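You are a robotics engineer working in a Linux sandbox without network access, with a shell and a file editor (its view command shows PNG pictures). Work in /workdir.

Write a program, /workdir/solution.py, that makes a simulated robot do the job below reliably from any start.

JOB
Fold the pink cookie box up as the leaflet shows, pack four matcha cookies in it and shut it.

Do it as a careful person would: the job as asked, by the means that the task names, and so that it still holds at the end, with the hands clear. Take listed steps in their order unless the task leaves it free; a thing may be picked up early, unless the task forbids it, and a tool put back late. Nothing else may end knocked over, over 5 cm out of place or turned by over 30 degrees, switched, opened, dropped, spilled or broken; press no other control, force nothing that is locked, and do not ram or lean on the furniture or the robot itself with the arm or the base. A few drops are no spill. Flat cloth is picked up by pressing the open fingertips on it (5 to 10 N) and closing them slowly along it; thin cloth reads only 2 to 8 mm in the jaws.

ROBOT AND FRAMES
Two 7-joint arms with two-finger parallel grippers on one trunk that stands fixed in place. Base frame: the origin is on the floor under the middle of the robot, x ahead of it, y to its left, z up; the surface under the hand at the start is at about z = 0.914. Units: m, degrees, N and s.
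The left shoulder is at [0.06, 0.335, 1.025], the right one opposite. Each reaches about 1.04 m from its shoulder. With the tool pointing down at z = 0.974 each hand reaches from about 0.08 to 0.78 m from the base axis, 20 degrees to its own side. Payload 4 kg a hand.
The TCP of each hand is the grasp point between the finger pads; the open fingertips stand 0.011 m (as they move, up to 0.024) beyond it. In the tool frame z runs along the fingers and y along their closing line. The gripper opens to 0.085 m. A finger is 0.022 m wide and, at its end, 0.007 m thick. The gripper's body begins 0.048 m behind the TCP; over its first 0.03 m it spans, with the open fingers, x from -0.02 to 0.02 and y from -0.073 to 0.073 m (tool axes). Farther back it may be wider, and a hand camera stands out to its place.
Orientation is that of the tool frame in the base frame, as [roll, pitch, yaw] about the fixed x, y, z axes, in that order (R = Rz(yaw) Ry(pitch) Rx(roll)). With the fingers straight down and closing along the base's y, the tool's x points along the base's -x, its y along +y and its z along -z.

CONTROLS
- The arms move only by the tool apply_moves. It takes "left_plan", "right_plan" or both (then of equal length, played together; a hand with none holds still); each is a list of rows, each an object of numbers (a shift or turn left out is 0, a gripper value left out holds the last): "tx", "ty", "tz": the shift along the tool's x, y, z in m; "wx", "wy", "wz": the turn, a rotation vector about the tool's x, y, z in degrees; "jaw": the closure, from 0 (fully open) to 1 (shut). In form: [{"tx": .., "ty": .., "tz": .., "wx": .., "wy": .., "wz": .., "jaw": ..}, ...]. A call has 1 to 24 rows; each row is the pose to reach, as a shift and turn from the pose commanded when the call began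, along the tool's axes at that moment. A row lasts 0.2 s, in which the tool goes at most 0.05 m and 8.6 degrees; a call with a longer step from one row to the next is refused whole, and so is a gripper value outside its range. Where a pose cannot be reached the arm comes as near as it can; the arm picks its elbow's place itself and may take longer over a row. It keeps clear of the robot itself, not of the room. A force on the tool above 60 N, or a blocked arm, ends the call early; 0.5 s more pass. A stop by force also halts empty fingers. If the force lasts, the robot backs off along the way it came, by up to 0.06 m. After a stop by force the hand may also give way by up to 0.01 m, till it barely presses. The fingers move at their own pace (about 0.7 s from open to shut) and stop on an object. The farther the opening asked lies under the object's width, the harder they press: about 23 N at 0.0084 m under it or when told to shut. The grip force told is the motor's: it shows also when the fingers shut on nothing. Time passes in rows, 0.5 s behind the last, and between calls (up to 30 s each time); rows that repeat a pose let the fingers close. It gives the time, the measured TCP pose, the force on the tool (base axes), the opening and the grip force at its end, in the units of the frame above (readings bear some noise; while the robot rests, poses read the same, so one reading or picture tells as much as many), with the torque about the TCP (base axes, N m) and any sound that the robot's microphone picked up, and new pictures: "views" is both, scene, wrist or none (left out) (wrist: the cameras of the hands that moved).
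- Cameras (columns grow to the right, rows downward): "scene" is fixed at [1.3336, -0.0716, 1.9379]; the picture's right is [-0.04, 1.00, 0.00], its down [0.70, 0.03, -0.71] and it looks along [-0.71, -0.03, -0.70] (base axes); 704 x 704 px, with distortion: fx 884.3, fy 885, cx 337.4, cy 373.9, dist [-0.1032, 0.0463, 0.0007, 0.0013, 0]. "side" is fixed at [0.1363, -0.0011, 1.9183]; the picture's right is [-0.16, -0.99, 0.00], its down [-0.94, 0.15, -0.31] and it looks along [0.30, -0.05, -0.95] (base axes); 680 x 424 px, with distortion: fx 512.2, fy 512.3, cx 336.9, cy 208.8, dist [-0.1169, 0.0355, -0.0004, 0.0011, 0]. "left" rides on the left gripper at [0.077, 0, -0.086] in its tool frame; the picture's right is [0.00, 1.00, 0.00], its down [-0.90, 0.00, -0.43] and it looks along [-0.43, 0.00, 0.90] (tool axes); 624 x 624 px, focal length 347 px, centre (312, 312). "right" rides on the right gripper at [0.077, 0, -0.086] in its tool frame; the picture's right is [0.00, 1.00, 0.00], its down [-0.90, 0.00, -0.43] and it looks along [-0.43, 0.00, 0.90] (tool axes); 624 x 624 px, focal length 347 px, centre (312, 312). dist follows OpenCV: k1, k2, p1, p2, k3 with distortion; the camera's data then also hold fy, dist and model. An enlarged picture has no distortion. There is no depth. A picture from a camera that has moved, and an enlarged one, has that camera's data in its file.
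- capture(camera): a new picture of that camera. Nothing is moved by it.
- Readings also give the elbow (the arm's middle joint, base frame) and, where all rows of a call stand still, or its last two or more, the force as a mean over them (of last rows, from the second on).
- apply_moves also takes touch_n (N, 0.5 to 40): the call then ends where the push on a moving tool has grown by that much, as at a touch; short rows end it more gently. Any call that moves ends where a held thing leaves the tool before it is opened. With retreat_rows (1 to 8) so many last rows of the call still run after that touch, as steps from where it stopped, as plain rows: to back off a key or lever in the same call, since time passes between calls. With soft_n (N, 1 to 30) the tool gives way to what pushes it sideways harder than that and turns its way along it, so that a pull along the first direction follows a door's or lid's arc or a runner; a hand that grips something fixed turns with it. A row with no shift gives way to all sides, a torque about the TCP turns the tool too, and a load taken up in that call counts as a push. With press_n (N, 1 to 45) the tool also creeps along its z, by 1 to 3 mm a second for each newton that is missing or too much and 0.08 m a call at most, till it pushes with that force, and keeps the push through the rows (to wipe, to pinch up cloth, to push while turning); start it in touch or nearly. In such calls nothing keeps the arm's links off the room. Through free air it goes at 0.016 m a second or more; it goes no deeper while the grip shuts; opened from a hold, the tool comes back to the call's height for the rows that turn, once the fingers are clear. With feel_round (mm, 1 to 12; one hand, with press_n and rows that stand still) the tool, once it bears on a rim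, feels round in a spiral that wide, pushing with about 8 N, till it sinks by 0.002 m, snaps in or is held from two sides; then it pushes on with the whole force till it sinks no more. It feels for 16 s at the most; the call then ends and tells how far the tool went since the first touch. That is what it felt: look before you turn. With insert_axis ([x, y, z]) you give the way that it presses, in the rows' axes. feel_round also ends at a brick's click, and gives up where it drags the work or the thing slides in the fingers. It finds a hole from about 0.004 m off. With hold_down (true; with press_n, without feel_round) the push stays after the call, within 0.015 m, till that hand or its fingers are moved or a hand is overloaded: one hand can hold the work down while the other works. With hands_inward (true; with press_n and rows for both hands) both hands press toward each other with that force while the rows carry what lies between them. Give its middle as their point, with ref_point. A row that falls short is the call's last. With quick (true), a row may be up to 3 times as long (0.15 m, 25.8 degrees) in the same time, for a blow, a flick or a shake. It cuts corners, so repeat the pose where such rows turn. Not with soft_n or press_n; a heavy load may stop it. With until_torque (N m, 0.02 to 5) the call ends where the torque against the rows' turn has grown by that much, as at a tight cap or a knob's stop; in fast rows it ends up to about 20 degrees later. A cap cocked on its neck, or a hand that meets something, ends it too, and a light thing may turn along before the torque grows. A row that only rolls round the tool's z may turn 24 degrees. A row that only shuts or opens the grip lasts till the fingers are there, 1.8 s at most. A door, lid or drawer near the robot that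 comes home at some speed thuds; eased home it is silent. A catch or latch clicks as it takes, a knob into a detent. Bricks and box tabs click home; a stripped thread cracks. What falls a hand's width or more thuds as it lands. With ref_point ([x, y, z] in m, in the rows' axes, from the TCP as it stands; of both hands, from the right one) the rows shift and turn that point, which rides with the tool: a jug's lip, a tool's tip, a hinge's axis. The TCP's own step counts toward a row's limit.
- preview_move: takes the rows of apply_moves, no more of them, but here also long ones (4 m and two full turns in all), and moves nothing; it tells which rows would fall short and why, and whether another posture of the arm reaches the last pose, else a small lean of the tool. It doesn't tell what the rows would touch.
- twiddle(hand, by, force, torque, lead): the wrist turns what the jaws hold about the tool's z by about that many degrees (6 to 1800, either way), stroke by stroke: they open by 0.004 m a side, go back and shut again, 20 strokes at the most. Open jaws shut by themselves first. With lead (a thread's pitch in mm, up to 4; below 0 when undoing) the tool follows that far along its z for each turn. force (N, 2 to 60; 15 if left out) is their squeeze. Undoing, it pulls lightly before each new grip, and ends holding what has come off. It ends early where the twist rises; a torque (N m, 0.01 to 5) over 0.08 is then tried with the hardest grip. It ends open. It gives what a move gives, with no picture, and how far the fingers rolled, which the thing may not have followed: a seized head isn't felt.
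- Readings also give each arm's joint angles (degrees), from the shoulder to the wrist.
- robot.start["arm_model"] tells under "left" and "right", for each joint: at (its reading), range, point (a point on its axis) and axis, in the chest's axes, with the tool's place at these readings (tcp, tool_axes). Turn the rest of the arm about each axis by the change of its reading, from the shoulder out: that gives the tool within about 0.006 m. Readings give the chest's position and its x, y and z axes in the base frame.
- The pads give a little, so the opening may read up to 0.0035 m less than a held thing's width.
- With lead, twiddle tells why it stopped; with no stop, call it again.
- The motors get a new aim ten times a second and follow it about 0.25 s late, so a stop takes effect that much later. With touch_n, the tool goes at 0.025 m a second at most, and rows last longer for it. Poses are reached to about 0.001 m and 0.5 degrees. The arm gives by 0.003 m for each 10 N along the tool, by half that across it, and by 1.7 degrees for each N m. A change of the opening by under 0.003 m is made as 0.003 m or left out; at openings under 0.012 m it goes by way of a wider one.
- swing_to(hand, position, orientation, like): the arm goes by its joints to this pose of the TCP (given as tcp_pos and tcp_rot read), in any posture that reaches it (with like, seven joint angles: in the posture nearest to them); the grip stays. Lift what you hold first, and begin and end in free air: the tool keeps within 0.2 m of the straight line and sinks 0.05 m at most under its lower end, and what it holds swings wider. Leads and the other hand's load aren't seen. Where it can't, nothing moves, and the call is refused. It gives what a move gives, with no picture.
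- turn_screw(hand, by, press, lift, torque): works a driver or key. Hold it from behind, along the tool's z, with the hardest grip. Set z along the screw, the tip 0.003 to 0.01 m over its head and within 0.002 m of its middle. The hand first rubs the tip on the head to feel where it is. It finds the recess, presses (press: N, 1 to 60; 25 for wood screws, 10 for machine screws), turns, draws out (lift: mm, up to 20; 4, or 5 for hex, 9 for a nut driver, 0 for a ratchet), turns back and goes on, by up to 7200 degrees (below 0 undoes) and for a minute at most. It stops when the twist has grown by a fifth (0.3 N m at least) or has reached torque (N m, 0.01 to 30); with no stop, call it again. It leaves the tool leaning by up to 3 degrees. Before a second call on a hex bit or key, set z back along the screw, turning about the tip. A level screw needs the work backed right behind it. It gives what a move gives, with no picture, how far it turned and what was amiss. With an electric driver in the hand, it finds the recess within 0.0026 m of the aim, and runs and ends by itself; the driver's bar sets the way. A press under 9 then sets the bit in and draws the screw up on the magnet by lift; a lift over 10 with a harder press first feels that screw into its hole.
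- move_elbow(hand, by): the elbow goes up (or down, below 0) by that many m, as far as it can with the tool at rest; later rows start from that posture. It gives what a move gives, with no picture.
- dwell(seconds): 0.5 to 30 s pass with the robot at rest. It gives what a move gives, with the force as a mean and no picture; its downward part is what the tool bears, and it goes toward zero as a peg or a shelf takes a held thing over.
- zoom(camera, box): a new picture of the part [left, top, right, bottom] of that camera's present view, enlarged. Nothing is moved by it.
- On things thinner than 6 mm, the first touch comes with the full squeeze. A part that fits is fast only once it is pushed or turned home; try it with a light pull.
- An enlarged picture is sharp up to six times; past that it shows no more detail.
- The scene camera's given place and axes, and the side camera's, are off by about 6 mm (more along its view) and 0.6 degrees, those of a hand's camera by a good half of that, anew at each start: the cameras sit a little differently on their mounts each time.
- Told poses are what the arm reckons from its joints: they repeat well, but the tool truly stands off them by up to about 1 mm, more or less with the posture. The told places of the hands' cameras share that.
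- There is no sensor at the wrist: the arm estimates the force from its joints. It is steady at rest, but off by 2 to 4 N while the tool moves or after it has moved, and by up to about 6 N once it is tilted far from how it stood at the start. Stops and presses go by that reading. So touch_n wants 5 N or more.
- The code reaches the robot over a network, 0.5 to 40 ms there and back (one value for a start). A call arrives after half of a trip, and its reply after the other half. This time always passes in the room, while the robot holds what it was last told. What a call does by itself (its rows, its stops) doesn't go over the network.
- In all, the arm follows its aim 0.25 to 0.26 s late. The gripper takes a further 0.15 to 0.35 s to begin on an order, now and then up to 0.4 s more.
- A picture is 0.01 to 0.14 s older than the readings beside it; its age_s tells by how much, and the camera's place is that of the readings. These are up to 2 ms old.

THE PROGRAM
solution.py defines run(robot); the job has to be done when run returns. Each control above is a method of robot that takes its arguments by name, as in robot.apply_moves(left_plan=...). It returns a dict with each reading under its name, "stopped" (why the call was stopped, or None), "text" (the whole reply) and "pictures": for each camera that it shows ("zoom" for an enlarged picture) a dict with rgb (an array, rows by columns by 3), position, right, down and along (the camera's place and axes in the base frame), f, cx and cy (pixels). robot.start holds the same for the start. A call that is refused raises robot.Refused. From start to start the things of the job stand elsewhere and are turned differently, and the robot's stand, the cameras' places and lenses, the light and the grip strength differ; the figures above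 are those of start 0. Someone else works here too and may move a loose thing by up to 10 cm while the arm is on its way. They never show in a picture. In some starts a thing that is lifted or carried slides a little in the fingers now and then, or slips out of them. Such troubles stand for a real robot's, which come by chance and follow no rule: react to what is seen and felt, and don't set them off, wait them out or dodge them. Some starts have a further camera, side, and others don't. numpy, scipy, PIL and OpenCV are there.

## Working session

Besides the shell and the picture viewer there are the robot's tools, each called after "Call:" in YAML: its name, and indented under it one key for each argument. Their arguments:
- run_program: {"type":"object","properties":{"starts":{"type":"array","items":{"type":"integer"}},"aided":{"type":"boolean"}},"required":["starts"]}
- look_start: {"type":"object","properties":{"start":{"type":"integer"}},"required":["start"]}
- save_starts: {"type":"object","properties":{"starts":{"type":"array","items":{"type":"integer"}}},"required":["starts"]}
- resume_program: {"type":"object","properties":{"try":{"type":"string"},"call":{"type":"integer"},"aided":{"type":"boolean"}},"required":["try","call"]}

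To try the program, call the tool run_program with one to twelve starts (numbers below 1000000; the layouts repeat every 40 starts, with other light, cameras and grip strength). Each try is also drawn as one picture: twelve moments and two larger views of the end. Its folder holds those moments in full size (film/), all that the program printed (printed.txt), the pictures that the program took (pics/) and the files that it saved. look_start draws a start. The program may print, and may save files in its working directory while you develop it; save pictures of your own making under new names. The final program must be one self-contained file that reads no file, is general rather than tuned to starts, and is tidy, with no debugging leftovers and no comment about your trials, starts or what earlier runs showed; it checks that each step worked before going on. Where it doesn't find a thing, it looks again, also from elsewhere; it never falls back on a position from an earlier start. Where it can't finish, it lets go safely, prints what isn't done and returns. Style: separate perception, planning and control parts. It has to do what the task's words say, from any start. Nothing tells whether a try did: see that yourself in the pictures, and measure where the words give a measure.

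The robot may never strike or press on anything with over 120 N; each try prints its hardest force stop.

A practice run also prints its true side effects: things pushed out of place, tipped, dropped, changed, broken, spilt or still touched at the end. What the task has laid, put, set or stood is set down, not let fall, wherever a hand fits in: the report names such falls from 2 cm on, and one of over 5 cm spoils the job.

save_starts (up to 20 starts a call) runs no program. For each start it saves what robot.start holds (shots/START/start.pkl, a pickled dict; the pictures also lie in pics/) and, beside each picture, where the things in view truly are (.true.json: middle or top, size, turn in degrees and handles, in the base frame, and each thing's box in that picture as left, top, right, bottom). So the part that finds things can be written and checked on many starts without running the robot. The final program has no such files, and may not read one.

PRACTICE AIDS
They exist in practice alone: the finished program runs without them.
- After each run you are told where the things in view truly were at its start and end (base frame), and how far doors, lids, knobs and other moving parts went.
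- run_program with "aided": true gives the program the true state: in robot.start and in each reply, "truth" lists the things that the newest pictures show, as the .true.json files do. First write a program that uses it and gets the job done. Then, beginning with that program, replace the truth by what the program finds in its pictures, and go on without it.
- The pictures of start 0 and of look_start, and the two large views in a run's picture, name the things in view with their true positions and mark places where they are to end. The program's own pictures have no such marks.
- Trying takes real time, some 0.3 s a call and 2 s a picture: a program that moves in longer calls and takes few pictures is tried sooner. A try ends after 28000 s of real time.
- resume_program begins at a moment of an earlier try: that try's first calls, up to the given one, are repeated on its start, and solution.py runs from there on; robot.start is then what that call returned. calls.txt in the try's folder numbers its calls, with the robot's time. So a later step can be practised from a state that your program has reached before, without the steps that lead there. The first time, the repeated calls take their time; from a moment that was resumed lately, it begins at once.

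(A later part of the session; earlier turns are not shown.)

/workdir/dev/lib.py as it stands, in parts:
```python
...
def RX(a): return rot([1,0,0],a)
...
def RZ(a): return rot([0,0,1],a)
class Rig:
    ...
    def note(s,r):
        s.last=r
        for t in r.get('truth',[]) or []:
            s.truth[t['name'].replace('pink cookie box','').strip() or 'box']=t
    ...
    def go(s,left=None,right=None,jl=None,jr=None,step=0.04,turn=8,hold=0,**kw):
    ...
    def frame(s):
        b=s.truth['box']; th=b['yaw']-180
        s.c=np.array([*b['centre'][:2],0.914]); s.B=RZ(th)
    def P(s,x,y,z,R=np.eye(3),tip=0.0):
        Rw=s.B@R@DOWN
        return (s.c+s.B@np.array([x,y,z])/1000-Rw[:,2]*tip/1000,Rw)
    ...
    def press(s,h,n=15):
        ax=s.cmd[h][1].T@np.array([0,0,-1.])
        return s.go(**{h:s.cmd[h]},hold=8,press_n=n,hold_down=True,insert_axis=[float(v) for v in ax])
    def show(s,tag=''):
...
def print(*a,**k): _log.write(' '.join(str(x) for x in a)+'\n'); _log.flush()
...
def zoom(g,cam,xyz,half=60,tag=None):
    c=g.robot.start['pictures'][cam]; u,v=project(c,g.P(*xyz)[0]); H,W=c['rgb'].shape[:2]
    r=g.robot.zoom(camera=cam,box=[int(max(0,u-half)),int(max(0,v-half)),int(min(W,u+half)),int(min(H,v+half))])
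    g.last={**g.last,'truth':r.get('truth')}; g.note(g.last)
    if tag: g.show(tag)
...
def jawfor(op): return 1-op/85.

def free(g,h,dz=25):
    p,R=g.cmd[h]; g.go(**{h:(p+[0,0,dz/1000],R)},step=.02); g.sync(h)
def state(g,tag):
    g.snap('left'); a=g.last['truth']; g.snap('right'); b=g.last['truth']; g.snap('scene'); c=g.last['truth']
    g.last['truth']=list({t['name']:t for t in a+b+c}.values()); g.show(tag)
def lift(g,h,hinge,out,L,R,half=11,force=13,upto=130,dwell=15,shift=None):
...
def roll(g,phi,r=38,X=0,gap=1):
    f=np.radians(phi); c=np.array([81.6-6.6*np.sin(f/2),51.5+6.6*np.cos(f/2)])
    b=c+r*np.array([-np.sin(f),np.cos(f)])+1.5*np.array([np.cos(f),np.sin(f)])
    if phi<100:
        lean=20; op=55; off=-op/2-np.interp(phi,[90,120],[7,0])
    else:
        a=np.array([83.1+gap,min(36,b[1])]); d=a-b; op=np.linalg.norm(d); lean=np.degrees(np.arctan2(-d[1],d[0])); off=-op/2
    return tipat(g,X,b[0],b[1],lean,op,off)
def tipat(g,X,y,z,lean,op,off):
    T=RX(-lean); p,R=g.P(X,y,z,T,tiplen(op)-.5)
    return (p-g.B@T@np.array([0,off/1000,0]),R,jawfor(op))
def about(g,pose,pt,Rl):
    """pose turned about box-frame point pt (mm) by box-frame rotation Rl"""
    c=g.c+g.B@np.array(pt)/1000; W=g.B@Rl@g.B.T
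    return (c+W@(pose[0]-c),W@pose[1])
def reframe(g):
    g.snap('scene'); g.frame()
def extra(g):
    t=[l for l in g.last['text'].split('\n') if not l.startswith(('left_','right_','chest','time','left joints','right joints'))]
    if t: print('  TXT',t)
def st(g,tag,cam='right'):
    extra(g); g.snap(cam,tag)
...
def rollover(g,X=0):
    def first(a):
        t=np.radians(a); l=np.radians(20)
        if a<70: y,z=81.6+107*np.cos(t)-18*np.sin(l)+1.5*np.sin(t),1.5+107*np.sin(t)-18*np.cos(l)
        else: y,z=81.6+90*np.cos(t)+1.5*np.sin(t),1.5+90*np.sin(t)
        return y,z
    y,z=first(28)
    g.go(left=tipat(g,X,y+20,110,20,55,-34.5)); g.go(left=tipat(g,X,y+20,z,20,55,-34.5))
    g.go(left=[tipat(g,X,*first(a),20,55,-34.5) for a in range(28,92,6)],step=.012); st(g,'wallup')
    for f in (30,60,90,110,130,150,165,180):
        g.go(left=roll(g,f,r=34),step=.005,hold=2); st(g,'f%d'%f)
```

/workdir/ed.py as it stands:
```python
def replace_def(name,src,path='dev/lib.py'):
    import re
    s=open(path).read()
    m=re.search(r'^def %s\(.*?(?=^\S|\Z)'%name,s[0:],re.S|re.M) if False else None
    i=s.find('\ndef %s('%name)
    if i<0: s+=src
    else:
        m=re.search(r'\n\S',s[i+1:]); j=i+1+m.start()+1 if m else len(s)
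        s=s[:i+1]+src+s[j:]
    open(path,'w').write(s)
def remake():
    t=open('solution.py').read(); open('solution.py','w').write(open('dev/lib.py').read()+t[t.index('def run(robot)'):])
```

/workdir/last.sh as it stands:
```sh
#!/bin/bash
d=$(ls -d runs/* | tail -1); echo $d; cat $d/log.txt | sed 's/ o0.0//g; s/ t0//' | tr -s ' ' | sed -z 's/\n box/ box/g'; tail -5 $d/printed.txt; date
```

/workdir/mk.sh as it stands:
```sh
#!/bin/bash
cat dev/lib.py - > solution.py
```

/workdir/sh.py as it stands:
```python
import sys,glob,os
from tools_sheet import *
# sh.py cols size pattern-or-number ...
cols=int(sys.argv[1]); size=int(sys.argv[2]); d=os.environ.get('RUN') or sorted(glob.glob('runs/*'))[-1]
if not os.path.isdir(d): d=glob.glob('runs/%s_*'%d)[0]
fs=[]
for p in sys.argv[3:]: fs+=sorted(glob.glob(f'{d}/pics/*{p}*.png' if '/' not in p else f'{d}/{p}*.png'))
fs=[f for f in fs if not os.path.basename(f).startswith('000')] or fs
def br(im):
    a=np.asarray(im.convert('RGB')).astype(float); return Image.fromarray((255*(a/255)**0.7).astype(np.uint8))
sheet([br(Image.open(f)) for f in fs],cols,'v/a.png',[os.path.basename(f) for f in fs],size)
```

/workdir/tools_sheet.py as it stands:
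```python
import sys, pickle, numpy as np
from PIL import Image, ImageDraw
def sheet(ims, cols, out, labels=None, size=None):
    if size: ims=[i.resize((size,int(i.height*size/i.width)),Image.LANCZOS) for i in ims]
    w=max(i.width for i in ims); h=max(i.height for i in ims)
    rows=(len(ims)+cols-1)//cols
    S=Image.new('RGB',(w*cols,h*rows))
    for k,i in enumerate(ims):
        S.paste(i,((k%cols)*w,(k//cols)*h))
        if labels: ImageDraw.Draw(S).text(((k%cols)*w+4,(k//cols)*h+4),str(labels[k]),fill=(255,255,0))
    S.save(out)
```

Call:
run_program:
  starts: [8]
  aided: true

```text
start 8: the program ran to its end; ended at 211 s after 127 calls; force stops 0; side effects: cookie box is still touched; picture: runs/021_start8/film.png
truly, at the start (base frame, m): pink cookie box middle [0.527, -0.097, 0.915], turned -173.0 degrees; matcha cookie middle [0.478, 0.173, 0.923], turned 11.0 degrees; pink cookie box inside top [0.527, -0.099, 0.917], turned -173.0 degrees; matcha cookie middle [0.656, 0.108, 0.923], turned 101.0 degrees; matcha cookie middle [0.575, 0.214, 0.923], turned 64.0 degrees; matcha cookie middle [0.464, 0.263, 0.923], turned -75.0 degrees; pink cookie box right side middle [0.426, -0.109, 0.915], turned to -0.0 degrees (shut 90.0, open 0.0); pink cookie box right back ear middle [0.438, -0.215, 0.915], turned to 0.0 degrees (shut 90.0, open 0.0); pink cookie box right front ear middle [0.414, -0.002, 0.915], turned to -0.0 degrees (shut 90.0, open 0.0); pink cookie box back wall middle [0.539, -0.203, 0.915], turned to -0.0 degrees (shut 90.0, open 0.0); pink cookie box front wall middle [0.515, 0.009, 0.915], turned to -0.0 degrees (shut 90.0, open 0.0); pink cookie box wall top middle [0.512, 0.037, 0.915], turned to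 -0.0 degrees (shut 90.0, open 0.0); pink cookie box left side middle [0.628, -0.086, 0.915], turned to -0.0 degrees (shut 90.0, open 0.0); pink cookie box inner wall middle [0.508, 0.065, 0.915], turned to 0.0 degrees (shut 90.0, open 0.0); pink cookie box left back ear middle [0.64, -0.191, 0.915], turned to 0.0 degrees (shut 90.0, open 0.0); pink cookie box right lid wing middle [0.461, -0.318, 0.915], turned to 0.0 degrees (shut 90.0, open 0.0)
truly, at the end (base frame, m): pink cookie box middle [0.53, -0.101, 0.915], turned -174.0 degrees; matcha cookie middle [0.478, 0.173, 0.923], turned 11.0 degrees; pink cookie box inside top [0.53, -0.103, 0.917], turned -174.0 degrees; matcha cookie middle [0.656, 0.108, 0.923], turned 101.0 degrees; matcha cookie middle [0.575, 0.214, 0.923], turned 64.0 degrees; matcha cookie middle [0.464, 0.263, 0.923], turned -75.0 degrees; pink cookie box inner wall middle [0.521, -0.011, 0.977], turned to 33.4 degrees (shut 90.0, open 0.0); pink cookie box right back ear middle [0.489, -0.183, 0.941], turned to 92.0 degrees (shut 90.0, open 0.0); pink cookie box left back ear middle [0.588, -0.174, 0.942], turned to 90.6 degrees (shut 90.0, open 0.0); pink cookie box back wall middle [0.541, -0.207, 0.916], turned to 0.3 degrees (shut 90.0, open 0.0); pink cookie box wall top middle [0.519, 0.009, 0.958], turned to 55.9 degrees (shut 90.0, open 0.0); pink cookie box right side middle [0.453, -0.109, 0.941], turned to 87.9 degrees (shut 90.0, open 0.0); pink cookie box left side middle [0.608, -0.093, 0.941], turned to 86.3 degrees (shut 90.0, open 0.0); pink cookie box front wall middle [0.52, -0.005, 0.935], turned to 51.9 degrees (shut 90.0, open 0.0); pink cookie box left front ear middle [0.57, -0.016, 0.942], turned to 86.1 degrees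 (shut 90.0, open 0.0); pink cookie box right front ear middle [0.474, -0.027, 0.942], turned to 86.5 degrees (shut 90.0, open 0.0)
truly, parts that move: pink cookie box right side turns from 90 (shut) to 0 (open) degrees: -0 at the start, -0 to 146.5 on the way, 87.9 at the end; pink cookie box right back ear turns from 90 (shut) to 0 (open) degrees: 0 at the start, -27.9 to 158.9 on the way, 92 at the end; pink cookie box right front ear turns from 90 (shut) to 0 (open) degrees: -0 at the start, -27.9 to 148.4 on the way, 86.5 at the end; pink cookie box back wall turns from 90 (shut) to 0 (open) degrees: -0 at the start, -2.1 to 1.2 on the way, 0.3 at the end; pink cookie box front wall turns from 90 (shut) to 0 (open) degrees: -0 at the start, -0 to 90.6 on the way, 51.9 at the end; pink cookie box wall top turns from 90 (shut) to 0 (open) degrees: -0 at the start, -0 to 98.2 on the way, 55.9 at the end; pink cookie box left side turns from 90 (shut) to 0 (open) degrees: -0 at the start, -0 to 143.9 on the way, 86.3 at the end; pink cookie box inner wall turns from 90 (shut) to 0 (open) degrees: 0 at the start, 0 to 63 on the way, 33.4 at the end
```

```bash
cd /workdir && ./last.sh | head -70; tail -2 runs/021*/calls.txt
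```

```text
runs/021_start8
hold t=5.5 R [-141. 0.3 76.8] F[ 1. -0.2 1.2] box[0 0 1] y-173
pre 8.2 t=10.0 R [-136.6 -0. -0.4] F[-11.7 -1.6 5.1] box[ 1 -1 1] y-173
stroke t=12.3 R [-124.2 -0.1 28.9] F[ 0.3 -1.6 0.9] box[ 2 -1 1] y-173 rs=0
pre 10.1 t=17.1 R [-135.3 0.6 -0.2] F[-12. -0.7 3.6] box[ 2 -1 1] y-173
stroke t=19.5 R [-126.7 -0.1 27.6] F[-6. -1.8 -0.1] box[ 3 -1 1] y-173 rs=34
top t=42.9 R [-52. -43.9 23.5] F[-4.8 0.1 8.5] box[ 4 -2 1] y-173 rbe=-27 rfe=-27 rs=146
near t=47.0 R [-138.1 0.3 60.6] F[ 0.7 -0.1 -0.4] box[ 4 -2 1] y-173 rbe=-13 rfe=-13 rs=87
pre 7.3 t=54.2 R [135.6 -20.7 1.5] F[12.3 1. 0.6] box[-1 -1 1] y-173 ls=2 rbe=-13 rfe=-13 rs=87
stroke t=56.6 R [123.7 -19.1 29.4] F[ 0.7 -1. 0.9] box[-2 -1 1] y-173 ls=2 rbe=-13 rfe=-13 rs=87
pre 8.3 t=61.5 R [134.7 -20.4 2.1] F[12.7 1.3 0.6] box[-2 -1 1] y-174 ls=5 rbe=-13 rfe=-13 rs=87
stroke t=63.8 R [125. -20.4 28.6] F[ 5.3 -0.4 -2.1] box[-2 -2 1] y-174 ls=37 rbe=-13 rfe=-13 rs=87
top t=86.0 R [ 52.3 -43.4 25.6] F[5. 1.3 7. ] box[-3 -2 1] y-174 lbe=-21 lfe=-21 ls=143 rbe=-13 rfe=-13 rs=87
far t=89.7 R [136.8 -19. 60.5] F[ 1.3 -0.8 -0.6] box[-3 -2 1] y-174 lbe=-9 lfe=-9 ls=85 rbe=-13 rfe=-13 rs=87
eartop t=101.4 R [ 49. -43.7 19. ] F[ 1.2 -0.3 1.1] box[1 0 1] y-174 lbe=155 lfe=-9 ls=80 rbe=-13 rfe=-13 rs=87
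eartop t=117.1 R [-49.8 -44.1 18.4] F[1. 0.8 0.9] box[1 0 1] y-174 lbe=90 lfe=-9 ls=80 rbe=158 rfe=-13 rs=81
backears t=119.4 R [-38.4 -96.3 79.8] F[ 0.6 -1.4 -0.8] box[1 0 1] y-174 lbe=90 lfe=-9 ls=80 rbe=92 rfe=-13 rs=81
eartop t=137.7 L [44.3 50. 18.7] F[ 1.1 -0.2 -0.2] box[0 0 1] y-174 lbe=90 lfe=147 ls=82 rbe=92 rfe=-13 rs=81
eartop t=152.4 L [-43.9 49.5 19.3] F[ 2.1 0.3 -1.2] box[1 0 1] y-174 lbe=90 lfe=86 ls=81 rbe=92 rfe=148 rs=84
ears t=154.8 L [-38.1 96.9 80. ] F[ 0.9 -0.1 -0.6] box[1 0 1] y-174 lbe=90 lfe=86 ls=81 rbe=92 rfe=86 rs=82
OFF right 72.7 0.3 ['right hand out of reach, approached as far as the arm can: row 8 (row 8: joint 6, 7 at its end (1 is at the shoulder); short by 0.037 m and 0.0 degrees)', "right joints allow a turn about the tool's z of: [360.0, 0.0]"]
tilt t=172.5 L [-76.8 62.5 91.1] F[ 0.2 -1.6 2.5] o2.7 box[ 1 53 78] y-175 t68 bw=-2 fw=67 iw=0 lbe=90 lfe=84 ls=81 rbe=92 rfe=88 rs=89 wt=1
held t=187.9 L [ -0.3 201.4 130.6] F[ 1.1 0.3 -0.5] o34.7 box[0 0 1] y-174 fw=32 iw=0 lbe=90 lfe=84 ls=81 rbe=92 rfe=85 rs=87 wt=1
wallup t=193.6 L [ 0.5 117.4 75.9] F[ 1.5 1.9 -0.6] o54.7 box[0 0 1] y-174 fw=84 iw=4 lbe=90 lfe=88 ls=81 rbe=92 rfe=89 rs=87 wt=5
f30 t=195.6 L [ 0.8 95.8 72.6] F[-0. 2.5 0. ] o55.1 box[0 1 1] y-174 fw=90 iw=10 lbe=90 lfe=91 ls=81 rbe=92 rfe=90 rs=87 wt=12
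f60 t=197.3 L [ 0.8 80. 62. ] F[1.1 0.9 2.8] o55.8 box[0 1 1] y-174 fw=90 iw=13 lbe=90 lfe=94 ls=81 rbe=92 rfe=90 rs=87 wt=37
f90 t=199.0 L [ 0.8 72.7 45.2] F[1.4 1.9 4.6] o55.8 box[0 1 1] y-174 fw=90 iw=13 lbe=90 lfe=98 ls=84 rbe=92 rfe=90 rs=88 wt=67
f110 t=200.5 L [ 0.7 62.9 41.5] F[2.7 1.3 3.7] o42.8 box[0 1 1] y-174 fw=90 iw=12 lbe=90 lfe=96 ls=89 rbe=92 rfe=90 rs=89 wt=85
f130 t=201.8 L [ 0.7 65.4 36.7] F[1.4 2.5 7.2] o37.1 box[0 1 1] y-174 fw=90 iw=17 lbe=90 lfe=93 ls=90 rbe=92 rfe=90 rs=90 wt=98
STOP stopped in row 4 (left hand): the held thing left the tool; the comman
 TXT ['stopped in row 4 (left hand): the held thing left the tool; the commanded pose is now the measured one']
f150 t=203.5 L [ 0.6 69.2 29.2] F[-0.5 1.5 0.8] o28.6 box[0 1 1] y-174 fw=90 iw=38 lbe=90 lfe=91 ls=90 rbe=92 rfe=90 rs=90 wt=97
STOP stopped in row 4 (left hand): the held thing left the tool; the comman
 TXT ['stopped in row 4 (left hand): the held thing left the tool; the commanded pose is now the measured one']
f165 t=205.1 L [ 0.7 73.4 25. ] F[-0.8 -0.3 -0.9] o20.4 box[0 1 1] y-174 fw=90 iw=58 lbe=90 lfe=90 ls=90 rbe=92 rfe=89 rs=90 wt=97
f180 t=206.4 L [ 0.8 74.8 24.9] F[ 1.3 -5.2 9.9] o18.7 box[0 1 1] y-174 fw=88 iw=62 lbe=90 lfe=89 ls=90 rbe=92 rfe=89 rs=90 wt=96
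shut t=208.1 L [ 0.9 74.9 24.9] F[ 1.2 -5. 9.8] o18.7 box[0 1 1] y-174 fw=88 iw=63 lbe=90 lfe=89 ls=90 rbe=92 rfe=89 rs=90 wt=96
open t=210.3 L [ 1.8 75. 26.8] F[ 0.5 -1.4 2.1] o29.9 box[0 1 1] y-174 fw=88 iw=50 lbe=90 lfe=89 ls=90 rbe=92 rfe=89 rs=90 wt=95
off t=211.2 L [ 0.3 78.6 89.5] F[ 0.2 0.5 -1.6] o29.9 box[0 1 1] y-174 fw=51 iw=33 lbe=90 lfe=86 ls=86 rbe=92 rfe=86 rs=87 wt=55
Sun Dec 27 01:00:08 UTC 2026
126 211.2 s capture
127 211.3 s zoom
```

```bash
cd /workdir && ls runs/021*/pics | grep png | tail -12; python3 - <<'EOF'
import glob
from tools_sheet import *
fs=sorted(glob.glob('runs/021*/pics/*right.png'))[-6:-2]
ims=[Image.open(f).crop((324,100,624,500)).point(lambda v:int(255*(v/255)**.6)) for f in fs]
sheet(ims,4,'v/a.png',fs,450)
EOF
```

```text
129_right.png
131_right.png
133_right.png
135_right.png
137_right.png
139_right.png
141_right.png
144_right.png
146_left.png
147_right.png
148_scene.png
149_zoom.png
```

View /workdir/v/a.png

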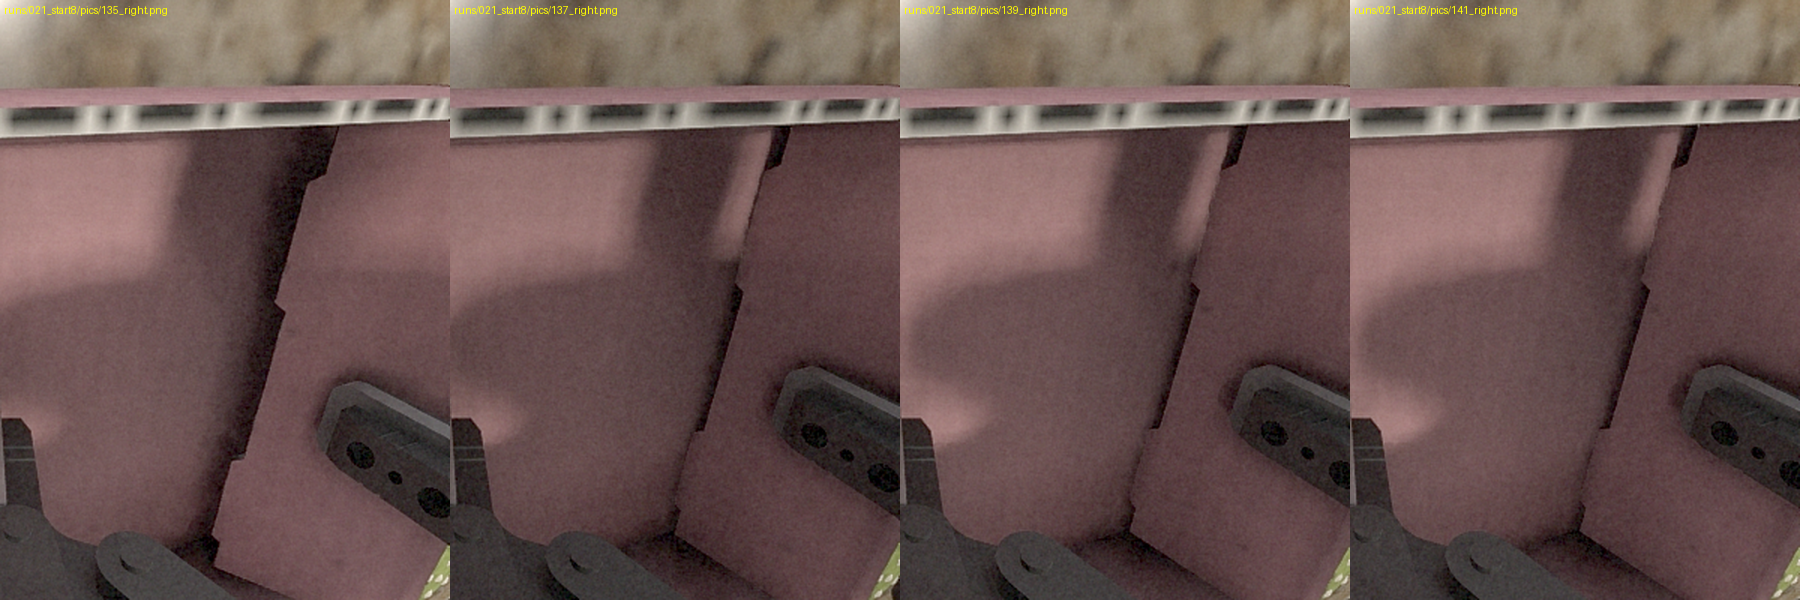

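```bash
cd /workdir && grep -n " 18[78]\.\| 193\." runs/021*/calls.txt; python3 - <<'EOF'
from ed import *
replace_def('roll','''def roll(g,phi,X=0,gap=1):
    f=np.radians(phi); wt=np.radians(min(96,max(phi/2,phi-14))); r=np.interp(phi,[100,150],[33,40])
    c=np.array([81.6-6.6*np.sin(wt),51.5+6.6*np.cos(wt)])
    if phi>156: c=np.array([75.3,3+52*np.cos(np.pi-f)])
    b=c+r*np.array([-np.sin(f),np.cos(f)])+1.5*np.array([np.cos(f),np.sin(f)])
    if phi<100:
        lean=20; op=55; off=-op/2-np.interp(phi,[90,120],[7,0])
    else:
        a=np.array([83.1+gap*(phi<175),min(33,b[1])]); d=a-b; op=np.linalg.norm(d); lean=np.degrees(np.arctan2(-d[1],d[0])); off=-op/2
    return tipat(g,X,b[0],b[1],lean,op,off)
def persist(g,h,pose,**k):
    for i in range(3):
        r=g.go(**{h:pose},**k)
        if not r['stopped']: break
''')
s=open('dev/lib.py').read()
s=s.replace("""    for f in (30,60,90,110,130,150,165,180):
        g.go(left=roll(g,f,r=34),step=.005,hold=2); st(g,'f%d'%f)""","""    for f in (30,60,90,110,130,150,160,170,180):
        persist(g,'left',roll(g,f),step=.005,hold=2); st(g,'f%d'%f)""")
open('dev/lib.py','w').write(s)
EOF
./mk.sh <<'EOF'
def run(robot):
    g=Rig(robot); reframe(g); g.shown=('left',)
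    rollover(g)
    g.go(jl=1,hold=5); st(g,'shut')
    g.go(jl=jawfor(30),hold=4); st(g,'open')
    g.go(left=tipat(g,0,78.3,90,3,30,0)); extra(g); state(g,'off'); zoom(g,'scene',(0,60,20),70)
EOF
```

```text
94:94 187.9 s apply_moves
95:95 187.9 s capture
96:96 187.9 s capture
97:97 187.9 s capture
98:98 187.9 s capture
101:101 193.6 s apply_moves
102:102 193.6 s capture
```

Call:
resume_program:
  try: "021_start8"
  call: 98
  aided: true

```text
start 8: the program ran to its end; ended at 217 s after 35 calls; force stops 0; side effects: cookie box is still touched; picture: runs/022_start8/film.png
truly, at the start (base frame, m): pink cookie box middle [0.527, -0.097, 0.915], turned -173.0 degrees; matcha cookie middle [0.478, 0.173, 0.923], turned 11.0 degrees; pink cookie box inside top [0.527, -0.099, 0.917], turned -173.0 degrees; matcha cookie middle [0.656, 0.108, 0.923], turned 101.0 degrees; matcha cookie middle [0.575, 0.214, 0.923], turned 64.0 degrees; matcha cookie middle [0.464, 0.263, 0.923], turned -75.0 degrees; pink cookie box right side middle [0.426, -0.109, 0.915], turned to -0.0 degrees (shut 90.0, open 0.0); pink cookie box right back ear middle [0.438, -0.215, 0.915], turned to 0.0 degrees (shut 90.0, open 0.0); pink cookie box right front ear middle [0.414, -0.002, 0.915], turned to -0.0 degrees (shut 90.0, open 0.0); pink cookie box back wall middle [0.539, -0.203, 0.915], turned to -0.0 degrees (shut 90.0, open 0.0); pink cookie box front wall middle [0.515, 0.009, 0.915], turned to -0.0 degrees (shut 90.0, open 0.0); pink cookie box wall top middle [0.512, 0.037, 0.915], turned to -0.0 degrees (shut 90.0, open 0.0); pink cookie box left side middle [0.628, -0.086, 0.915], turned to -0.0 degrees (shut 90.0, open 0.0); pink cookie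 box inner wall middle [0.508, 0.065, 0.915], turned to 0.0 degrees (shut 90.0, open 0.0); pink cookie box left back ear middle [0.64, -0.191, 0.915], turned to 0.0 degrees (shut 90.0, open 0.0); pink cookie box right lid wing middle [0.461, -0.318, 0.915], turned to 0.0 degrees (shut 90.0, open 0.0)
truly, at the end (base frame, m): pink cookie box middle [0.53, -0.101, 0.915], turned -174.0 degrees; matcha cookie middle [0.478, 0.173, 0.923], turned 11.0 degrees; pink cookie box inside top [0.531, -0.103, 0.917], turned -174.0 degrees; matcha cookie middle [0.656, 0.108, 0.923], turned 101.0 degrees; matcha cookie middle [0.575, 0.214, 0.923], turned 64.0 degrees; matcha cookie middle [0.464, 0.263, 0.923], turned -75.0 degrees; pink cookie box right back ear middle [0.49, -0.183, 0.941], turned to 92.0 degrees (shut 90.0, open 0.0); pink cookie box left back ear middle [0.587, -0.173, 0.941], turned to 90.6 degrees (shut 90.0, open 0.0); pink cookie box wall top middle [0.522, -0.023, 0.966], turned to 79.5 degrees (shut 90.0, open 0.0); pink cookie box back wall middle [0.541, -0.207, 0.916], turned to 0.3 degrees (shut 90.0, open 0.0); pink cookie box inner wall middle [0.523, -0.027, 0.942], turned to 99.6 degrees (shut 90.0, open 0.0); pink cookie box front wall middle [0.522, -0.02, 0.941], turned to 89.5 degrees (shut 90.0, open 0.0); pink cookie box right side middle [0.454, -0.109, 0.941], turned to 89.5 degrees (shut 90.0, open 0.0); pink cookie box left side middle [0.607, -0.093, 0.941], turned to 88.7 degrees (shut 90.0, open 0.0); pink cookie box left front ear middle [0.57, -0.018, 0.941], turned to 89.6 degrees (shut 90.0, open 0.0); pink cookie box right front ear middle [0.475, -0.028, 0.941], turned to 89.6 degrees (shut 90.0, open 0.0)
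truly, parts that move: pink cookie box right side turns from 90 (shut) to 0 (open) degrees: -0 at the start, -0 to 146.5 on the way, 89.5 at the end; pink cookie box right back ear turns from 90 (shut) to 0 (open) degrees: 0 at the start, -27.9 to 158.9 on the way, 92 at the end; pink cookie box right front ear turns from 90 (shut) to 0 (open) degrees: -0 at the start, -27.9 to 148.4 on the way, 89.6 at the end; pink cookie box back wall turns from 90 (shut) to 0 (open) degrees: -0 at the start, -2.1 to 1.2 on the way, 0.3 at the end; pink cookie box front wall turns from 90 (shut) to 0 (open) degrees: -0 at the start, -0 to 90.6 on the way, 89.5 at the end; pink cookie box wall top turns from 90 (shut) to 0 (open) degrees: -0 at the start, -0 to 98.3 on the way, 79.5 at the end; pink cookie box left side turns from 90 (shut) to 0 (open) degrees: -0 at the start, -0 to 143.9 on the way, 88.7 at the end; pink cookie box inner wall turns from 90 (shut) to 0 (open) degrees: 0 at the start, 0 to 108.8 on the way, 99.6 at the end
```

```bash
cd /workdir && ./last.sh | head -70; tail -2 runs/022*/calls.txt
```

```text
runs/022_start8
wallup t=192.9 L [ -0.4 117.6 74.9] F[ 2.1 1.4 -0.1] o54.7 box[0 0 1] y-174 fw=85 iw=4 lbe=90 lfe=88 ls=81 rbe=92 rfe=89 rs=87 wt=5
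f30 t=194.8 L [ 0. 96.7 70.9] F[1.4 1.9 0.7] o54.7 box[0 0 1] y-174 fw=90 iw=11 lbe=90 lfe=91 ls=81 rbe=92 rfe=90 rs=87 wt=13
f60 t=196.8 L [ 0.3 80.2 59.1] F[1.3 1.6 2.4] o55.8 box[0 1 1] y-174 fw=90 iw=13 lbe=90 lfe=95 ls=81 rbe=92 rfe=90 rs=87 wt=41
f90 t=198.7 L [ 0.2 73.2 41. ] F[-0.4 1.8 4.1] o55.8 box[0 1 1] y-174 fw=90 iw=12 lbe=90 lfe=97 ls=86 rbe=92 rfe=90 rs=88 wt=76
f110 t=200.2 L [ 0.2 62.4 36.5] F[1.7 2.1 4.1] o44.9 box[0 1 1] y-174 fw=90 iw=11 lbe=90 lfe=93 ls=90 rbe=92 rfe=90 rs=89 wt=94
f130 t=201.6 L [ 0.2 65.3 31.5] F[1.8 2.9 7.8] o38.4 box[0 1 1] y-174 fw=90 iw=27 lbe=90 lfe=92 ls=90 rbe=92 rfe=90 rs=90 wt=98
STOP stopped in row 5 (left hand): the held thing left the tool; the comman
f150 t=204.4 L [ 0.4 69. 19.3] F[0.3 2.3 5. ] o29.2 box[0 1 1] y-174 fw=90 iw=48 lbe=90 lfe=90 ls=90 rbe=92 rfe=90 rs=90 wt=98
STOP stopped in row 3 (left hand): the held thing left the tool; the comman
f160 t=207.2 L [-0.3 71.8 15.1] F[-0.9 -0.6 0.9] o24.5 box[0 1 1] y-174 fw=89 iw=59 lbe=90 lfe=89 ls=90 rbe=92 rfe=89 rs=90 wt=97
STOP stopped in row 3 (left hand): the held thing left the tool; the comman
f170 t=209.6 L [-0.2 73.5 14.9] F[-1. -1.2 -1.3] o21.1 box[0 1 1] y-174 fw=88 iw=71 lbe=90 lfe=89 ls=90 rbe=92 rfe=89 rs=90 wt=90
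f180 t=210.7 L [ 0.1 75.5 15.8] F[-0. -4. -0.9] o18.0 box[0 1 1] y-174 fw=88 iw=85 lbe=90 lfe=89 ls=88 rbe=92 rfe=89 rs=89 wt=81
shut t=213.0 L [ 0.3 79. 16.7] F[-0.2 1.7 2.3] o10.5 box[0 1 1] y-174 fw=89 iw=108 lbe=90 lfe=89 ls=88 rbe=92 rfe=89 rs=89 wt=69
open t=214.9 L [-0.2 77.9 15.4] F[ 0.4 -1.1 -0.5] o30.3 box[0 1 1] y-174 fw=89 iw=100 lbe=90 lfe=89 ls=88 rbe=92 rfe=89 rs=89 wt=78
off t=216.6 L [ 1.5 77.2 87.7] F[ 0.6 0. -0.4] o30.3 box[0 1 1] y-174 fw=89 iw=99 lbe=90 lfe=89 ls=88 rbe=92 rfe=89 rs=89 wt=79
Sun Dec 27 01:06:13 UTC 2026
132 216.6 s capture
133 216.6 s zoom
```

```bash
cd /workdir
./mk.sh <<'EOF'
def run(robot):
    g=Rig(robot); reframe(g); g.shown=('left',); I=np.eye(3)
    g.go(left=g.P(0,78.3,62,I,24),jl=1,hold=3)
    for z in (52,49,46):
        g.go(left=g.P(0,78.3,z,I,24),step=.003,hold=1); print({k:v for k,v in g.last.items() if 'sound' in k or 'hear' in k}); st(g,'top%d'%z)
    g.go(left=g.P(0,78.3,90,I,24)); st(g,'after')
    free(g,'right',30); g.go(right=[g.P(0,-60,90,I,24),g.P(0,-300,90,I,24)])
    LR=RX(-30)
    g.go(left=[g.P(0,-130,90,LR,24),g.P(0,-170,10,LR,24)]); g.press('left',30); g.show('hold'); reframe(g); g.shown=('right',)
    lift(g,'right',(0,-284.5),(0,-1),38.5,I,half=7,force=11,upto=168,dwell=5); state(g,'flap')
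    g.go(right=g.P(-125,-250,70,I,24))
    lift(g,'right',(-71.7,-240),(-1,0),42,I,upto=168,dwell=5); state(g,'near')
    g.go(right=g.P(125,-250,70,I,24)); g.frame()
    lift(g,'right',(71.7,-240),(1,0),42,I,upto=168,dwell=5); state(g,'far')
EOF
```

```text
(no output)
```

Call:
resume_program:
  try: "022_start8"
  call: 133
  aided: true

```text
start 8: the program ran to its end; ended at 320 s after 77 calls; force stops 0; side effects: cookie box lid is still touched; picture: runs/023_start8/film.png
truly, at the start (base frame, m): pink cookie box middle [0.527, -0.097, 0.915], turned -173.0 degrees; matcha cookie middle [0.478, 0.173, 0.923], turned 11.0 degrees; pink cookie box inside top [0.527, -0.099, 0.917], turned -173.0 degrees; matcha cookie middle [0.656, 0.108, 0.923], turned 101.0 degrees; matcha cookie middle [0.575, 0.214, 0.923], turned 64.0 degrees; matcha cookie middle [0.464, 0.263, 0.923], turned -75.0 degrees; pink cookie box right side middle [0.426, -0.109, 0.915], turned to -0.0 degrees (shut 90.0, open 0.0); pink cookie box right back ear middle [0.438, -0.215, 0.915], turned to 0.0 degrees (shut 90.0, open 0.0); pink cookie box right front ear middle [0.414, -0.002, 0.915], turned to -0.0 degrees (shut 90.0, open 0.0); pink cookie box back wall middle [0.539, -0.203, 0.915], turned to -0.0 degrees (shut 90.0, open 0.0); pink cookie box front wall middle [0.515, 0.009, 0.915], turned to -0.0 degrees (shut 90.0, open 0.0); pink cookie box wall top middle [0.512, 0.037, 0.915], turned to -0.0 degrees (shut 90.0, open 0.0); pink cookie box left side middle [0.628, -0.086, 0.915], turned to -0.0 degrees (shut 90.0, open 0.0); pink cookie box inner wall middle [0.508, 0.065, 0.915], turned to 0.0 degrees (shut 90.0, open 0.0); pink cookie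 box left back ear middle [0.64, -0.191, 0.915], turned to 0.0 degrees (shut 90.0, open 0.0); pink cookie box right lid wing middle [0.461, -0.318, 0.915], turned to 0.0 degrees (shut 90.0, open 0.0)
truly, at the end (base frame, m): pink cookie box middle [0.531, -0.104, 0.916], turned -173.0 degrees; matcha cookie middle [0.478, 0.173, 0.923], turned 11.0 degrees; pink cookie box inside top [0.531, -0.106, 0.917], turned -173.0 degrees; matcha cookie middle [0.656, 0.108, 0.923], turned 101.0 degrees; matcha cookie middle [0.575, 0.214, 0.923], turned 64.0 degrees; matcha cookie middle [0.464, 0.263, 0.923], turned -75.0 degrees; pink cookie box lid middle [0.555, -0.311, 0.915], turned to 0.2 degrees (shut 90.0, open 0.0); pink cookie box back wall middle [0.543, -0.21, 0.915], turned to -0.1 degrees (shut 90.0, open 0.0); pink cookie box left lid wing middle [0.625, -0.306, 0.935], turned to 96.9 degrees (shut 90.0, open 0.0); pink cookie box right lid wing middle [0.486, -0.322, 0.935], turned to 95.3 degrees (shut 90.0, open 0.0); pink cookie box left back ear middle [0.589, -0.176, 0.941], turned to 90.5 degrees (shut 90.0, open 0.0); pink cookie box right back ear middle [0.491, -0.186, 0.941], turned to 92.0 degrees (shut 90.0, open 0.0); pink cookie box lid flap middle [0.564, -0.384, 0.936], turned to 96.1 degrees (shut 90.0, open 0.0); pink cookie box right side middle [0.455, -0.113, 0.941], turned to 89.4 degrees (shut 90.0, open 0.0); pink cookie box left side middle [0.607, -0.095, 0.941], turned to 88.8 degrees (shut 90.0, open 0.0); tea towel middle [0.88, -0.298, 0.917], its own corners [[0.713, -0.184, 0.915], [0.715, -0.189, 0.917], [0.722, -0.188, 0.918], [0.726, -0.188, 0.92]], 26% lying open
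truly, parts that move: pink cookie box right side turns from 90 (shut) to 0 (open) degrees: -0 at the start, -0 to 90 on the way, 89.4 at the end; pink cookie box right back ear turns from 90 (shut) to 0 (open) degrees: 0 at the start, 0 to 92.1 on the way, 92 at the end; pink cookie box right front ear turns from 90 (shut) to 0 (open) degrees: -0 at the start, -0 to 90.3 on the way, 89.6 at the end; pink cookie box back wall turns from 90 (shut) to 0 (open) degrees: -0 at the start, -0.2 to 0.3 on the way, -0.1 at the end; pink cookie box front wall turns from 90 (shut) to 0 (open) degrees: -0 at the start, -0 to 90.6 on the way, 89.5 at the end; pink cookie box wall top turns from 90 (shut) to 0 (open) degrees: -0 at the start, -0 to 98.3 on the way, 81.4 at the end; pink cookie box left side turns from 90 (shut) to 0 (open) degrees: -0 at the start, -0 to 90.4 on the way, 88.8 at the end; pink cookie box inner wall turns from 90 (shut) to 0 (open) degrees: 0 at the start, 0 to 108.8 on the way, 97.6 at the end
```

```bash
cd /workdir && ./last.sh | sed 's/lbe=.. //; s/lfe=.. //; s/rbe=.. //; s/rfe=.. //' | head -70; tail -2 runs/023*/calls.txt
```

```text
runs/023_start8
{'heard': 'click, click'}
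 TXT ['heard: click, click']
top52 t=219.5 L [-0.9 78.6 53.9] F[1.1 0.5 2.5] box[0 0 1] y-174 fw=89 iw=98 ls=88 rs=89 wt=80
{}
top49 t=220.4 L [-0.9 78.4 53.6] F[0.1 1.2 7.3] box[0 0 1] y-174 fw=89 iw=98 ls=88 rs=89 wt=80
{}
top46 t=221.4 L [-1.2 78.1 53.4] F[ 0. 1.2 10.1] box[0 0 1] y-174 fw=90 iw=97 ls=88 rs=89 wt=81
after t=222.3 L [-0.7 78.4 90.3] F[ 1. -1.1 -1. ] box[0 0 1] y-174 fw=89 iw=97 ls=88 rs=89 wt=81
hold t=230.1 L [ -0.3 -170.2 3.3] F[-4.1 10.8 29.1] box[0 0 1] y-174 iw=97 ls=88 rs=89
pre 5.4 t=234.5 R [ -0.6 -331.7 -0.4] F[ 2.1 -10.1 0.3] box[1 0 1] y-174 iw=97 ls=88 rs=89
stroke t=236.8 R [ -0.5 -324.2 23.4] F[ 0.6 -8.1 1.1] box[1 0 2] y-174 iw=97 lf=35 ls=88 rs=89
top t=248.2 R [ -0.4 -262.1 10. ] F[ 2.6 -0.7 2.3] box[1 0 2] y-174 iw=97 lf=164 ls=88 rs=89
flap t=252.5 R [ -0.1 -328.4 59.2] F[ 2. -0.1 0. ] box[1 0 2] y-174 iw=97 lf=96 ls=88 rs=89
pre 8.1 t=258.9 R [-123.7 -239.4 0. ] F[-12.2 -1.9 5.4] box[ 1 -1 2] y-174 iw=97 lf=96 ls=88 rs=89
stroke t=261.2 R [-112. -239. 23.1] F[ 1.2 -0. 0.7] box[ 1 -1 2] y-174 iw=97 lf=96 ls=88 rs=89
pre 10.0 t=266.1 R [-122. -238.4 -0.3] F[-13. -0.7 5.8] box[ 1 -1 2] y-174 iw=97 lf=96 ls=88 rs=89
stroke t=268.4 R [-111. -238.4 23.1] F[ 0.8 -1.2 0.7] box[ 1 -2 2] y-173 iw=97 lf=96 ls=88 rs=89
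pre 10.0 t=272.6 R [-120.7 -238.4 -0.2] F[-10.9 1. 5.9] box[ 1 -2 2] y-173 iw=97 lf=96 ls=88 rs=89
stroke t=274.9 R [-110.8 -239. 23.9] F[ 1. 0.2 -0.6] box[ 1 -2 2] y-173 iw=97 lf=96 ls=88 rlw=2 rs=89
pre 11.9 t=279.8 R [-120.3 -238.7 -0.3] F[-12.6 0.5 5.9] box[ 1 -2 2] y-173 iw=97 lf=96 ls=88 rlw=2 rs=89
stroke t=282.1 R [-113.7 -239.1 20.9] F[-4.4 -1.6 -3.2] box[ 0 -2 2] y-173 iw=97 lf=96 ls=88 rlw=32 rs=89
top t=293.9 R [ -49.6 -238.4 10.9] F[ 1.8 -0.4 3.7] box[ 0 -2 2] y-173 iw=97 lf=96 ls=88 rlw=162 rs=89
near t=297.4 R [-124.4 -238.8 59.5] F[ 0.8 -0.7 0.1] box[ 0 -3 2] y-173 iw=97 lf=96 ls=88 rlw=95 rs=89
pre 5.2 t=302.9 R [ 125.2 -239.4 0.3] F[12. -1.7 0.4] box[1 0 2] y-173 lf=96 llw=1 ls=88 rlw=95 rs=89
stroke t=305.2 R [ 117.2 -239.9 23.8] F[ 8.2 -2.2 -0.3] box[1 0 2] y-173 lf=96 llw=35 ls=88 rlw=95 rs=89
top t=316.7 R [ 50.5 -238.7 10.1] F[2.6 1.5 2.8] box[1 0 2] y-173 iw=97 lf=96 llw=166 ls=88 rlw=95 rs=89
far t=320.2 R [ 123.8 -239.5 59.6] F[ 1. -0.4 -0.3] box[1 0 2] y-173 lf=96 llw=96 ls=88 rlw=95 rs=89
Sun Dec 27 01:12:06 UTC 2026
209 320.3 s capture
210 320.3 s capture
```

```bash
cd /workdir
python3 - <<'EOF'
from ed import *
replace_def('tiltback','''def tiltback(g,h='left',y=10,top=88,lean=40,dwell=10):
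    R=RX(-lean)@RZ(90)
    g.go(**{h:g.P(-76.5,y+55*np.tan(np.radians(lean)),80,R,24),'j'+h[0]:jawfor(35)},hold=2)
    g.go(**{h:g.P(-76.5,y,22,R,24)}); g.go(**{'j'+h[0]:1},hold=5)
    p0=g.cmd[h]
    def tl(a): p,Rr=about(g,p0,(0,-81.6,1.5),RX(a)); return (p-[0,0,0.001*min(1,a/10)],Rr)
    g.go(**{h:[tl(a) for a in np.linspace(0,top,15)[1:]]},step=.012); g.note(g.robot.dwell(seconds=dwell)); state(g,'tilt')
    g.go(**{h:[tl(a) for a in np.linspace(top,0,15)[1:]]},step=.012); state(g,'down')
''')
EOF
./mk.sh <<'EOF'
def run(robot):
    g=Rig(robot); reframe(g); g.shown=('left',); I=np.eye(3)
    free(g,'left',30); g.go(left=g.P(0,-100,100,RX(-30),24)); g.go(left=g.P(-60,60,100,RX(-30),24))
    g.go(right=g.P(0,-330,120,I,24));g.go(right=g.P(-60,-380,200,RX(20),24))
    tiltback(g); g.shown=('right',)
    def lidpt(b,l,r,out=0):
        b=np.radians(b); l=b+np.radians(l)
        return np.array([-81.6,1.5])+50*np.array([-np.cos(b),np.sin(b)])+r*np.array([-np.cos(l),np.sin(l)])+(1.5+out)*np.array([-np.sin(l),-np.cos(l)])
    def at(b,l,r,lean,out=0): return tipat(g,20,*lidpt(b,l,r,out),lean,0,7)[:2]
    g.go(right=at(45,5,130,-50,70)); g.go(right=at(45,5,130,-50,10))
    g.go(right=[at(b,5,130,-50) for b in range(45,92,5)],step=.015); state(g,'b90')
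    g.go(right=[at(90,l,130,-50) for l in (10,20,30)],step=.015); state(g,'l30')
    g.go(jl=jawfor(30),hold=4); p,R=g.cmd['left']; g.go(left=(p-R[:,2]*.12,R)); state(g,'free')
    for l in (45,60,70,80,90):
        g.go(right=at(90,l,130,-50+(l-30)/2),step=.008); extra(g); state(g,'l%d'%l)
    g.go(right=at(90,90,130,-20,-5),step=.008);extra(g); state(g,'push'); zoom(g,'scene',(0,0,30),110)
    g.go(right=at(90,90,130,-20,15),step=.008); state(g,'r15')
    g.go(right=at(90,90,130,-20,90),step=.02); state(g,'rel'); zoom(g,'scene',(0,0,30),110)
EOF
```

```text
(no output)
```

Call:
resume_program:
  try: "023_start8"
  call: 210
  aided: true

```text
start 8: the program crashed; ended at 339 s after 11 calls; force stops 0; side effects: cookie box right side is still touched; picture: runs/024_start8/film.png
truly, at the start (base frame, m): pink cookie box middle [0.527, -0.097, 0.915], turned -173.0 degrees; matcha cookie middle [0.478, 0.173, 0.923], turned 11.0 degrees; pink cookie box inside top [0.527, -0.099, 0.917], turned -173.0 degrees; matcha cookie middle [0.656, 0.108, 0.923], turned 101.0 degrees; matcha cookie middle [0.575, 0.214, 0.923], turned 64.0 degrees; matcha cookie middle [0.464, 0.263, 0.923], turned -75.0 degrees; pink cookie box right side middle [0.426, -0.109, 0.915], turned to -0.0 degrees (shut 90.0, open 0.0); pink cookie box right back ear middle [0.438, -0.215, 0.915], turned to 0.0 degrees (shut 90.0, open 0.0); pink cookie box right front ear middle [0.414, -0.002, 0.915], turned to -0.0 degrees (shut 90.0, open 0.0); pink cookie box back wall middle [0.539, -0.203, 0.915], turned to -0.0 degrees (shut 90.0, open 0.0); pink cookie box front wall middle [0.515, 0.009, 0.915], turned to -0.0 degrees (shut 90.0, open 0.0); pink cookie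 box wall top middle [0.512, 0.037, 0.915], turned to -0.0 degrees (shut 90.0, open 0.0); pink cookie box left side middle [0.628, -0.086, 0.915], turned to -0.0 degrees (shut 90.0, open 0.0); pink cookie box inner wall middle [0.508, 0.065, 0.915], turned to 0.0 degrees (shut 90.0, open 0.0); pink cookie box left back ear middle [0.64, -0.191, 0.915], turned to 0.0 degrees (shut 90.0, open 0.0); pink cookie box right lid wing middle [0.461, -0.318, 0.915], turned to 0.0 degrees (shut 90.0, open 0.0)
truly, at the end (base frame, m): pink cookie box middle [0.532, -0.13, 0.979], turned -173.0 degrees; matcha cookie middle [0.478, 0.173, 0.923], turned 11.0 degrees; pink cookie box inside top [0.533, -0.132, 0.979], turned -173.0 degrees; matcha cookie middle [0.656, 0.108, 0.923], turned 101.0 degrees; matcha cookie middle [0.575, 0.214, 0.923], turned 64.0 degrees; matcha cookie middle [0.464, 0.263, 0.923], turned -75.0 degrees; pink cookie box right side middle [0.459, -0.158, 0.996], turned to 90.5 degrees (shut 90.0, open 0.0); pink cookie box right front ear middle [0.481, -0.102, 1.054], turned to 89.6 degrees (shut 90.0, open 0.0); pink cookie box inner wall middle [0.528, -0.099, 1.052], turned to 97.6 degrees (shut 90.0, open 0.0); pink cookie box wall top middle [0.53, -0.114, 1.071], turned to 81.5 degrees (shut 90.0, open 0.0); pink cookie box front wall middle [0.528, -0.094, 1.057], turned to 89.5 degrees (shut 90.0, open 0.0); pink cookie box right back ear middle [0.493, -0.206, 0.939], turned to 91.3 degrees (shut 90.0, open 0.0); pink cookie box lid flap middle [0.564, -0.384, 0.936], turned to 95.9 degrees (shut 90.0, open 0.0); pink cookie box back wall middle [0.543, -0.21, 0.918], turned to 43.3 degrees (shut 90.0, open 0.0); pink cookie box left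 side middle [0.611, -0.139, 0.997], turned to 88.8 degrees (shut 90.0, open 0.0); pink cookie box left back ear middle [0.59, -0.195, 0.939], turned to 89.9 degrees (shut 90.0, open 0.0)
truly, parts that move: pink cookie box right side turns from 90 (shut) to 0 (open) degrees: -0 at the start, -0 to 90.5 on the way, 90.5 at the end; pink cookie box right back ear turns from 90 (shut) to 0 (open) degrees: 0 at the start, 0 to 92 on the way, 91.3 at the end; pink cookie box right front ear turns from 90 (shut) to 0 (open) degrees: -0 at the start, -0 to 89.8 on the way, 89.6 at the end; pink cookie box back wall turns from 90 (shut) to 0 (open) degrees: -0 at the start, -0.2 to 43.3 on the way, 43.3 at the end; pink cookie box front wall turns from 90 (shut) to 0 (open) degrees: -0 at the start, -0 to 90.2 on the way, 89.5 at the end; pink cookie box wall top turns from 90 (shut) to 0 (open) degrees: -0 at the start, -0 to 81.5 on the way, 81.5 at the end; pink cookie box left side turns from 90 (shut) to 0 (open) degrees: -0 at the start, -0 to 88.8 on the way, 88.8 at the end; pink cookie box inner wall turns from 90 (shut) to 0 (open) degrees: 0 at the start, 0 to 99.6 on the way, 97.6 at the end
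Traceback (most recent call last):
  File "solution.py", line 235, in run
    tiltback(g); g.shown=('right',)
    ~~~~~~~~^^^
  File "solution.py", line 229, in tiltback
    g.go(**{h:[tl(a) for a in np.linspace(0,top,15)[1:]]},step=.012); g.note(g.robot.dwell(seconds=dwell)); state(g,'tilt')
    ~~~~^^^^^^^^^^^^^^^^^^^^^^^^^^^^^^^^^^^^^^^^^^^^^^^^^^^^^^^^^^^^
  File "solution.py", line 51, in go
    r=s.robot.apply_moves(**args); s.note(r)
Refused: row 1 steps farther than a row can; nothing moved
```

```bash
cd /workdir && ./last.sh | sed 's/lfe=.. //; s/rfe=.. //; s/fw=.. //; s/iw=.. //; s/wt=..//' | head -70; tail -2 runs/024*/calls.txt; python3 sh.py 4 400 zoom scene
```

```text
runs/024_start8
OFF left 27.9 1.9 ["left joints allow a turn about the tool's z of: [70.0, -320.0]"]
STOP stopped in row 2 (right hand): the arm was blocked (upper arm on somet
OFF left 57.6 30.1 ['left hand out of reach, approached as far as the arm can: row 15 (row 15: joint 6 at its end (1 is at the shoulder); short by 0.003 m and 2.0 degrees)', "left joints allow a turn about the tool's z of: [140.0, -200.0]", 'hardest press of base, trunk or arm so far: 36 N', 'stops so far: 1']
           ~~~~~~~~~~~~^^
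Refused: row 1 steps farther than a row can; nothing moved
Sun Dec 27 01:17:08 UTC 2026
219 335.1 s apply_moves
220 338.6 s apply_moves
```

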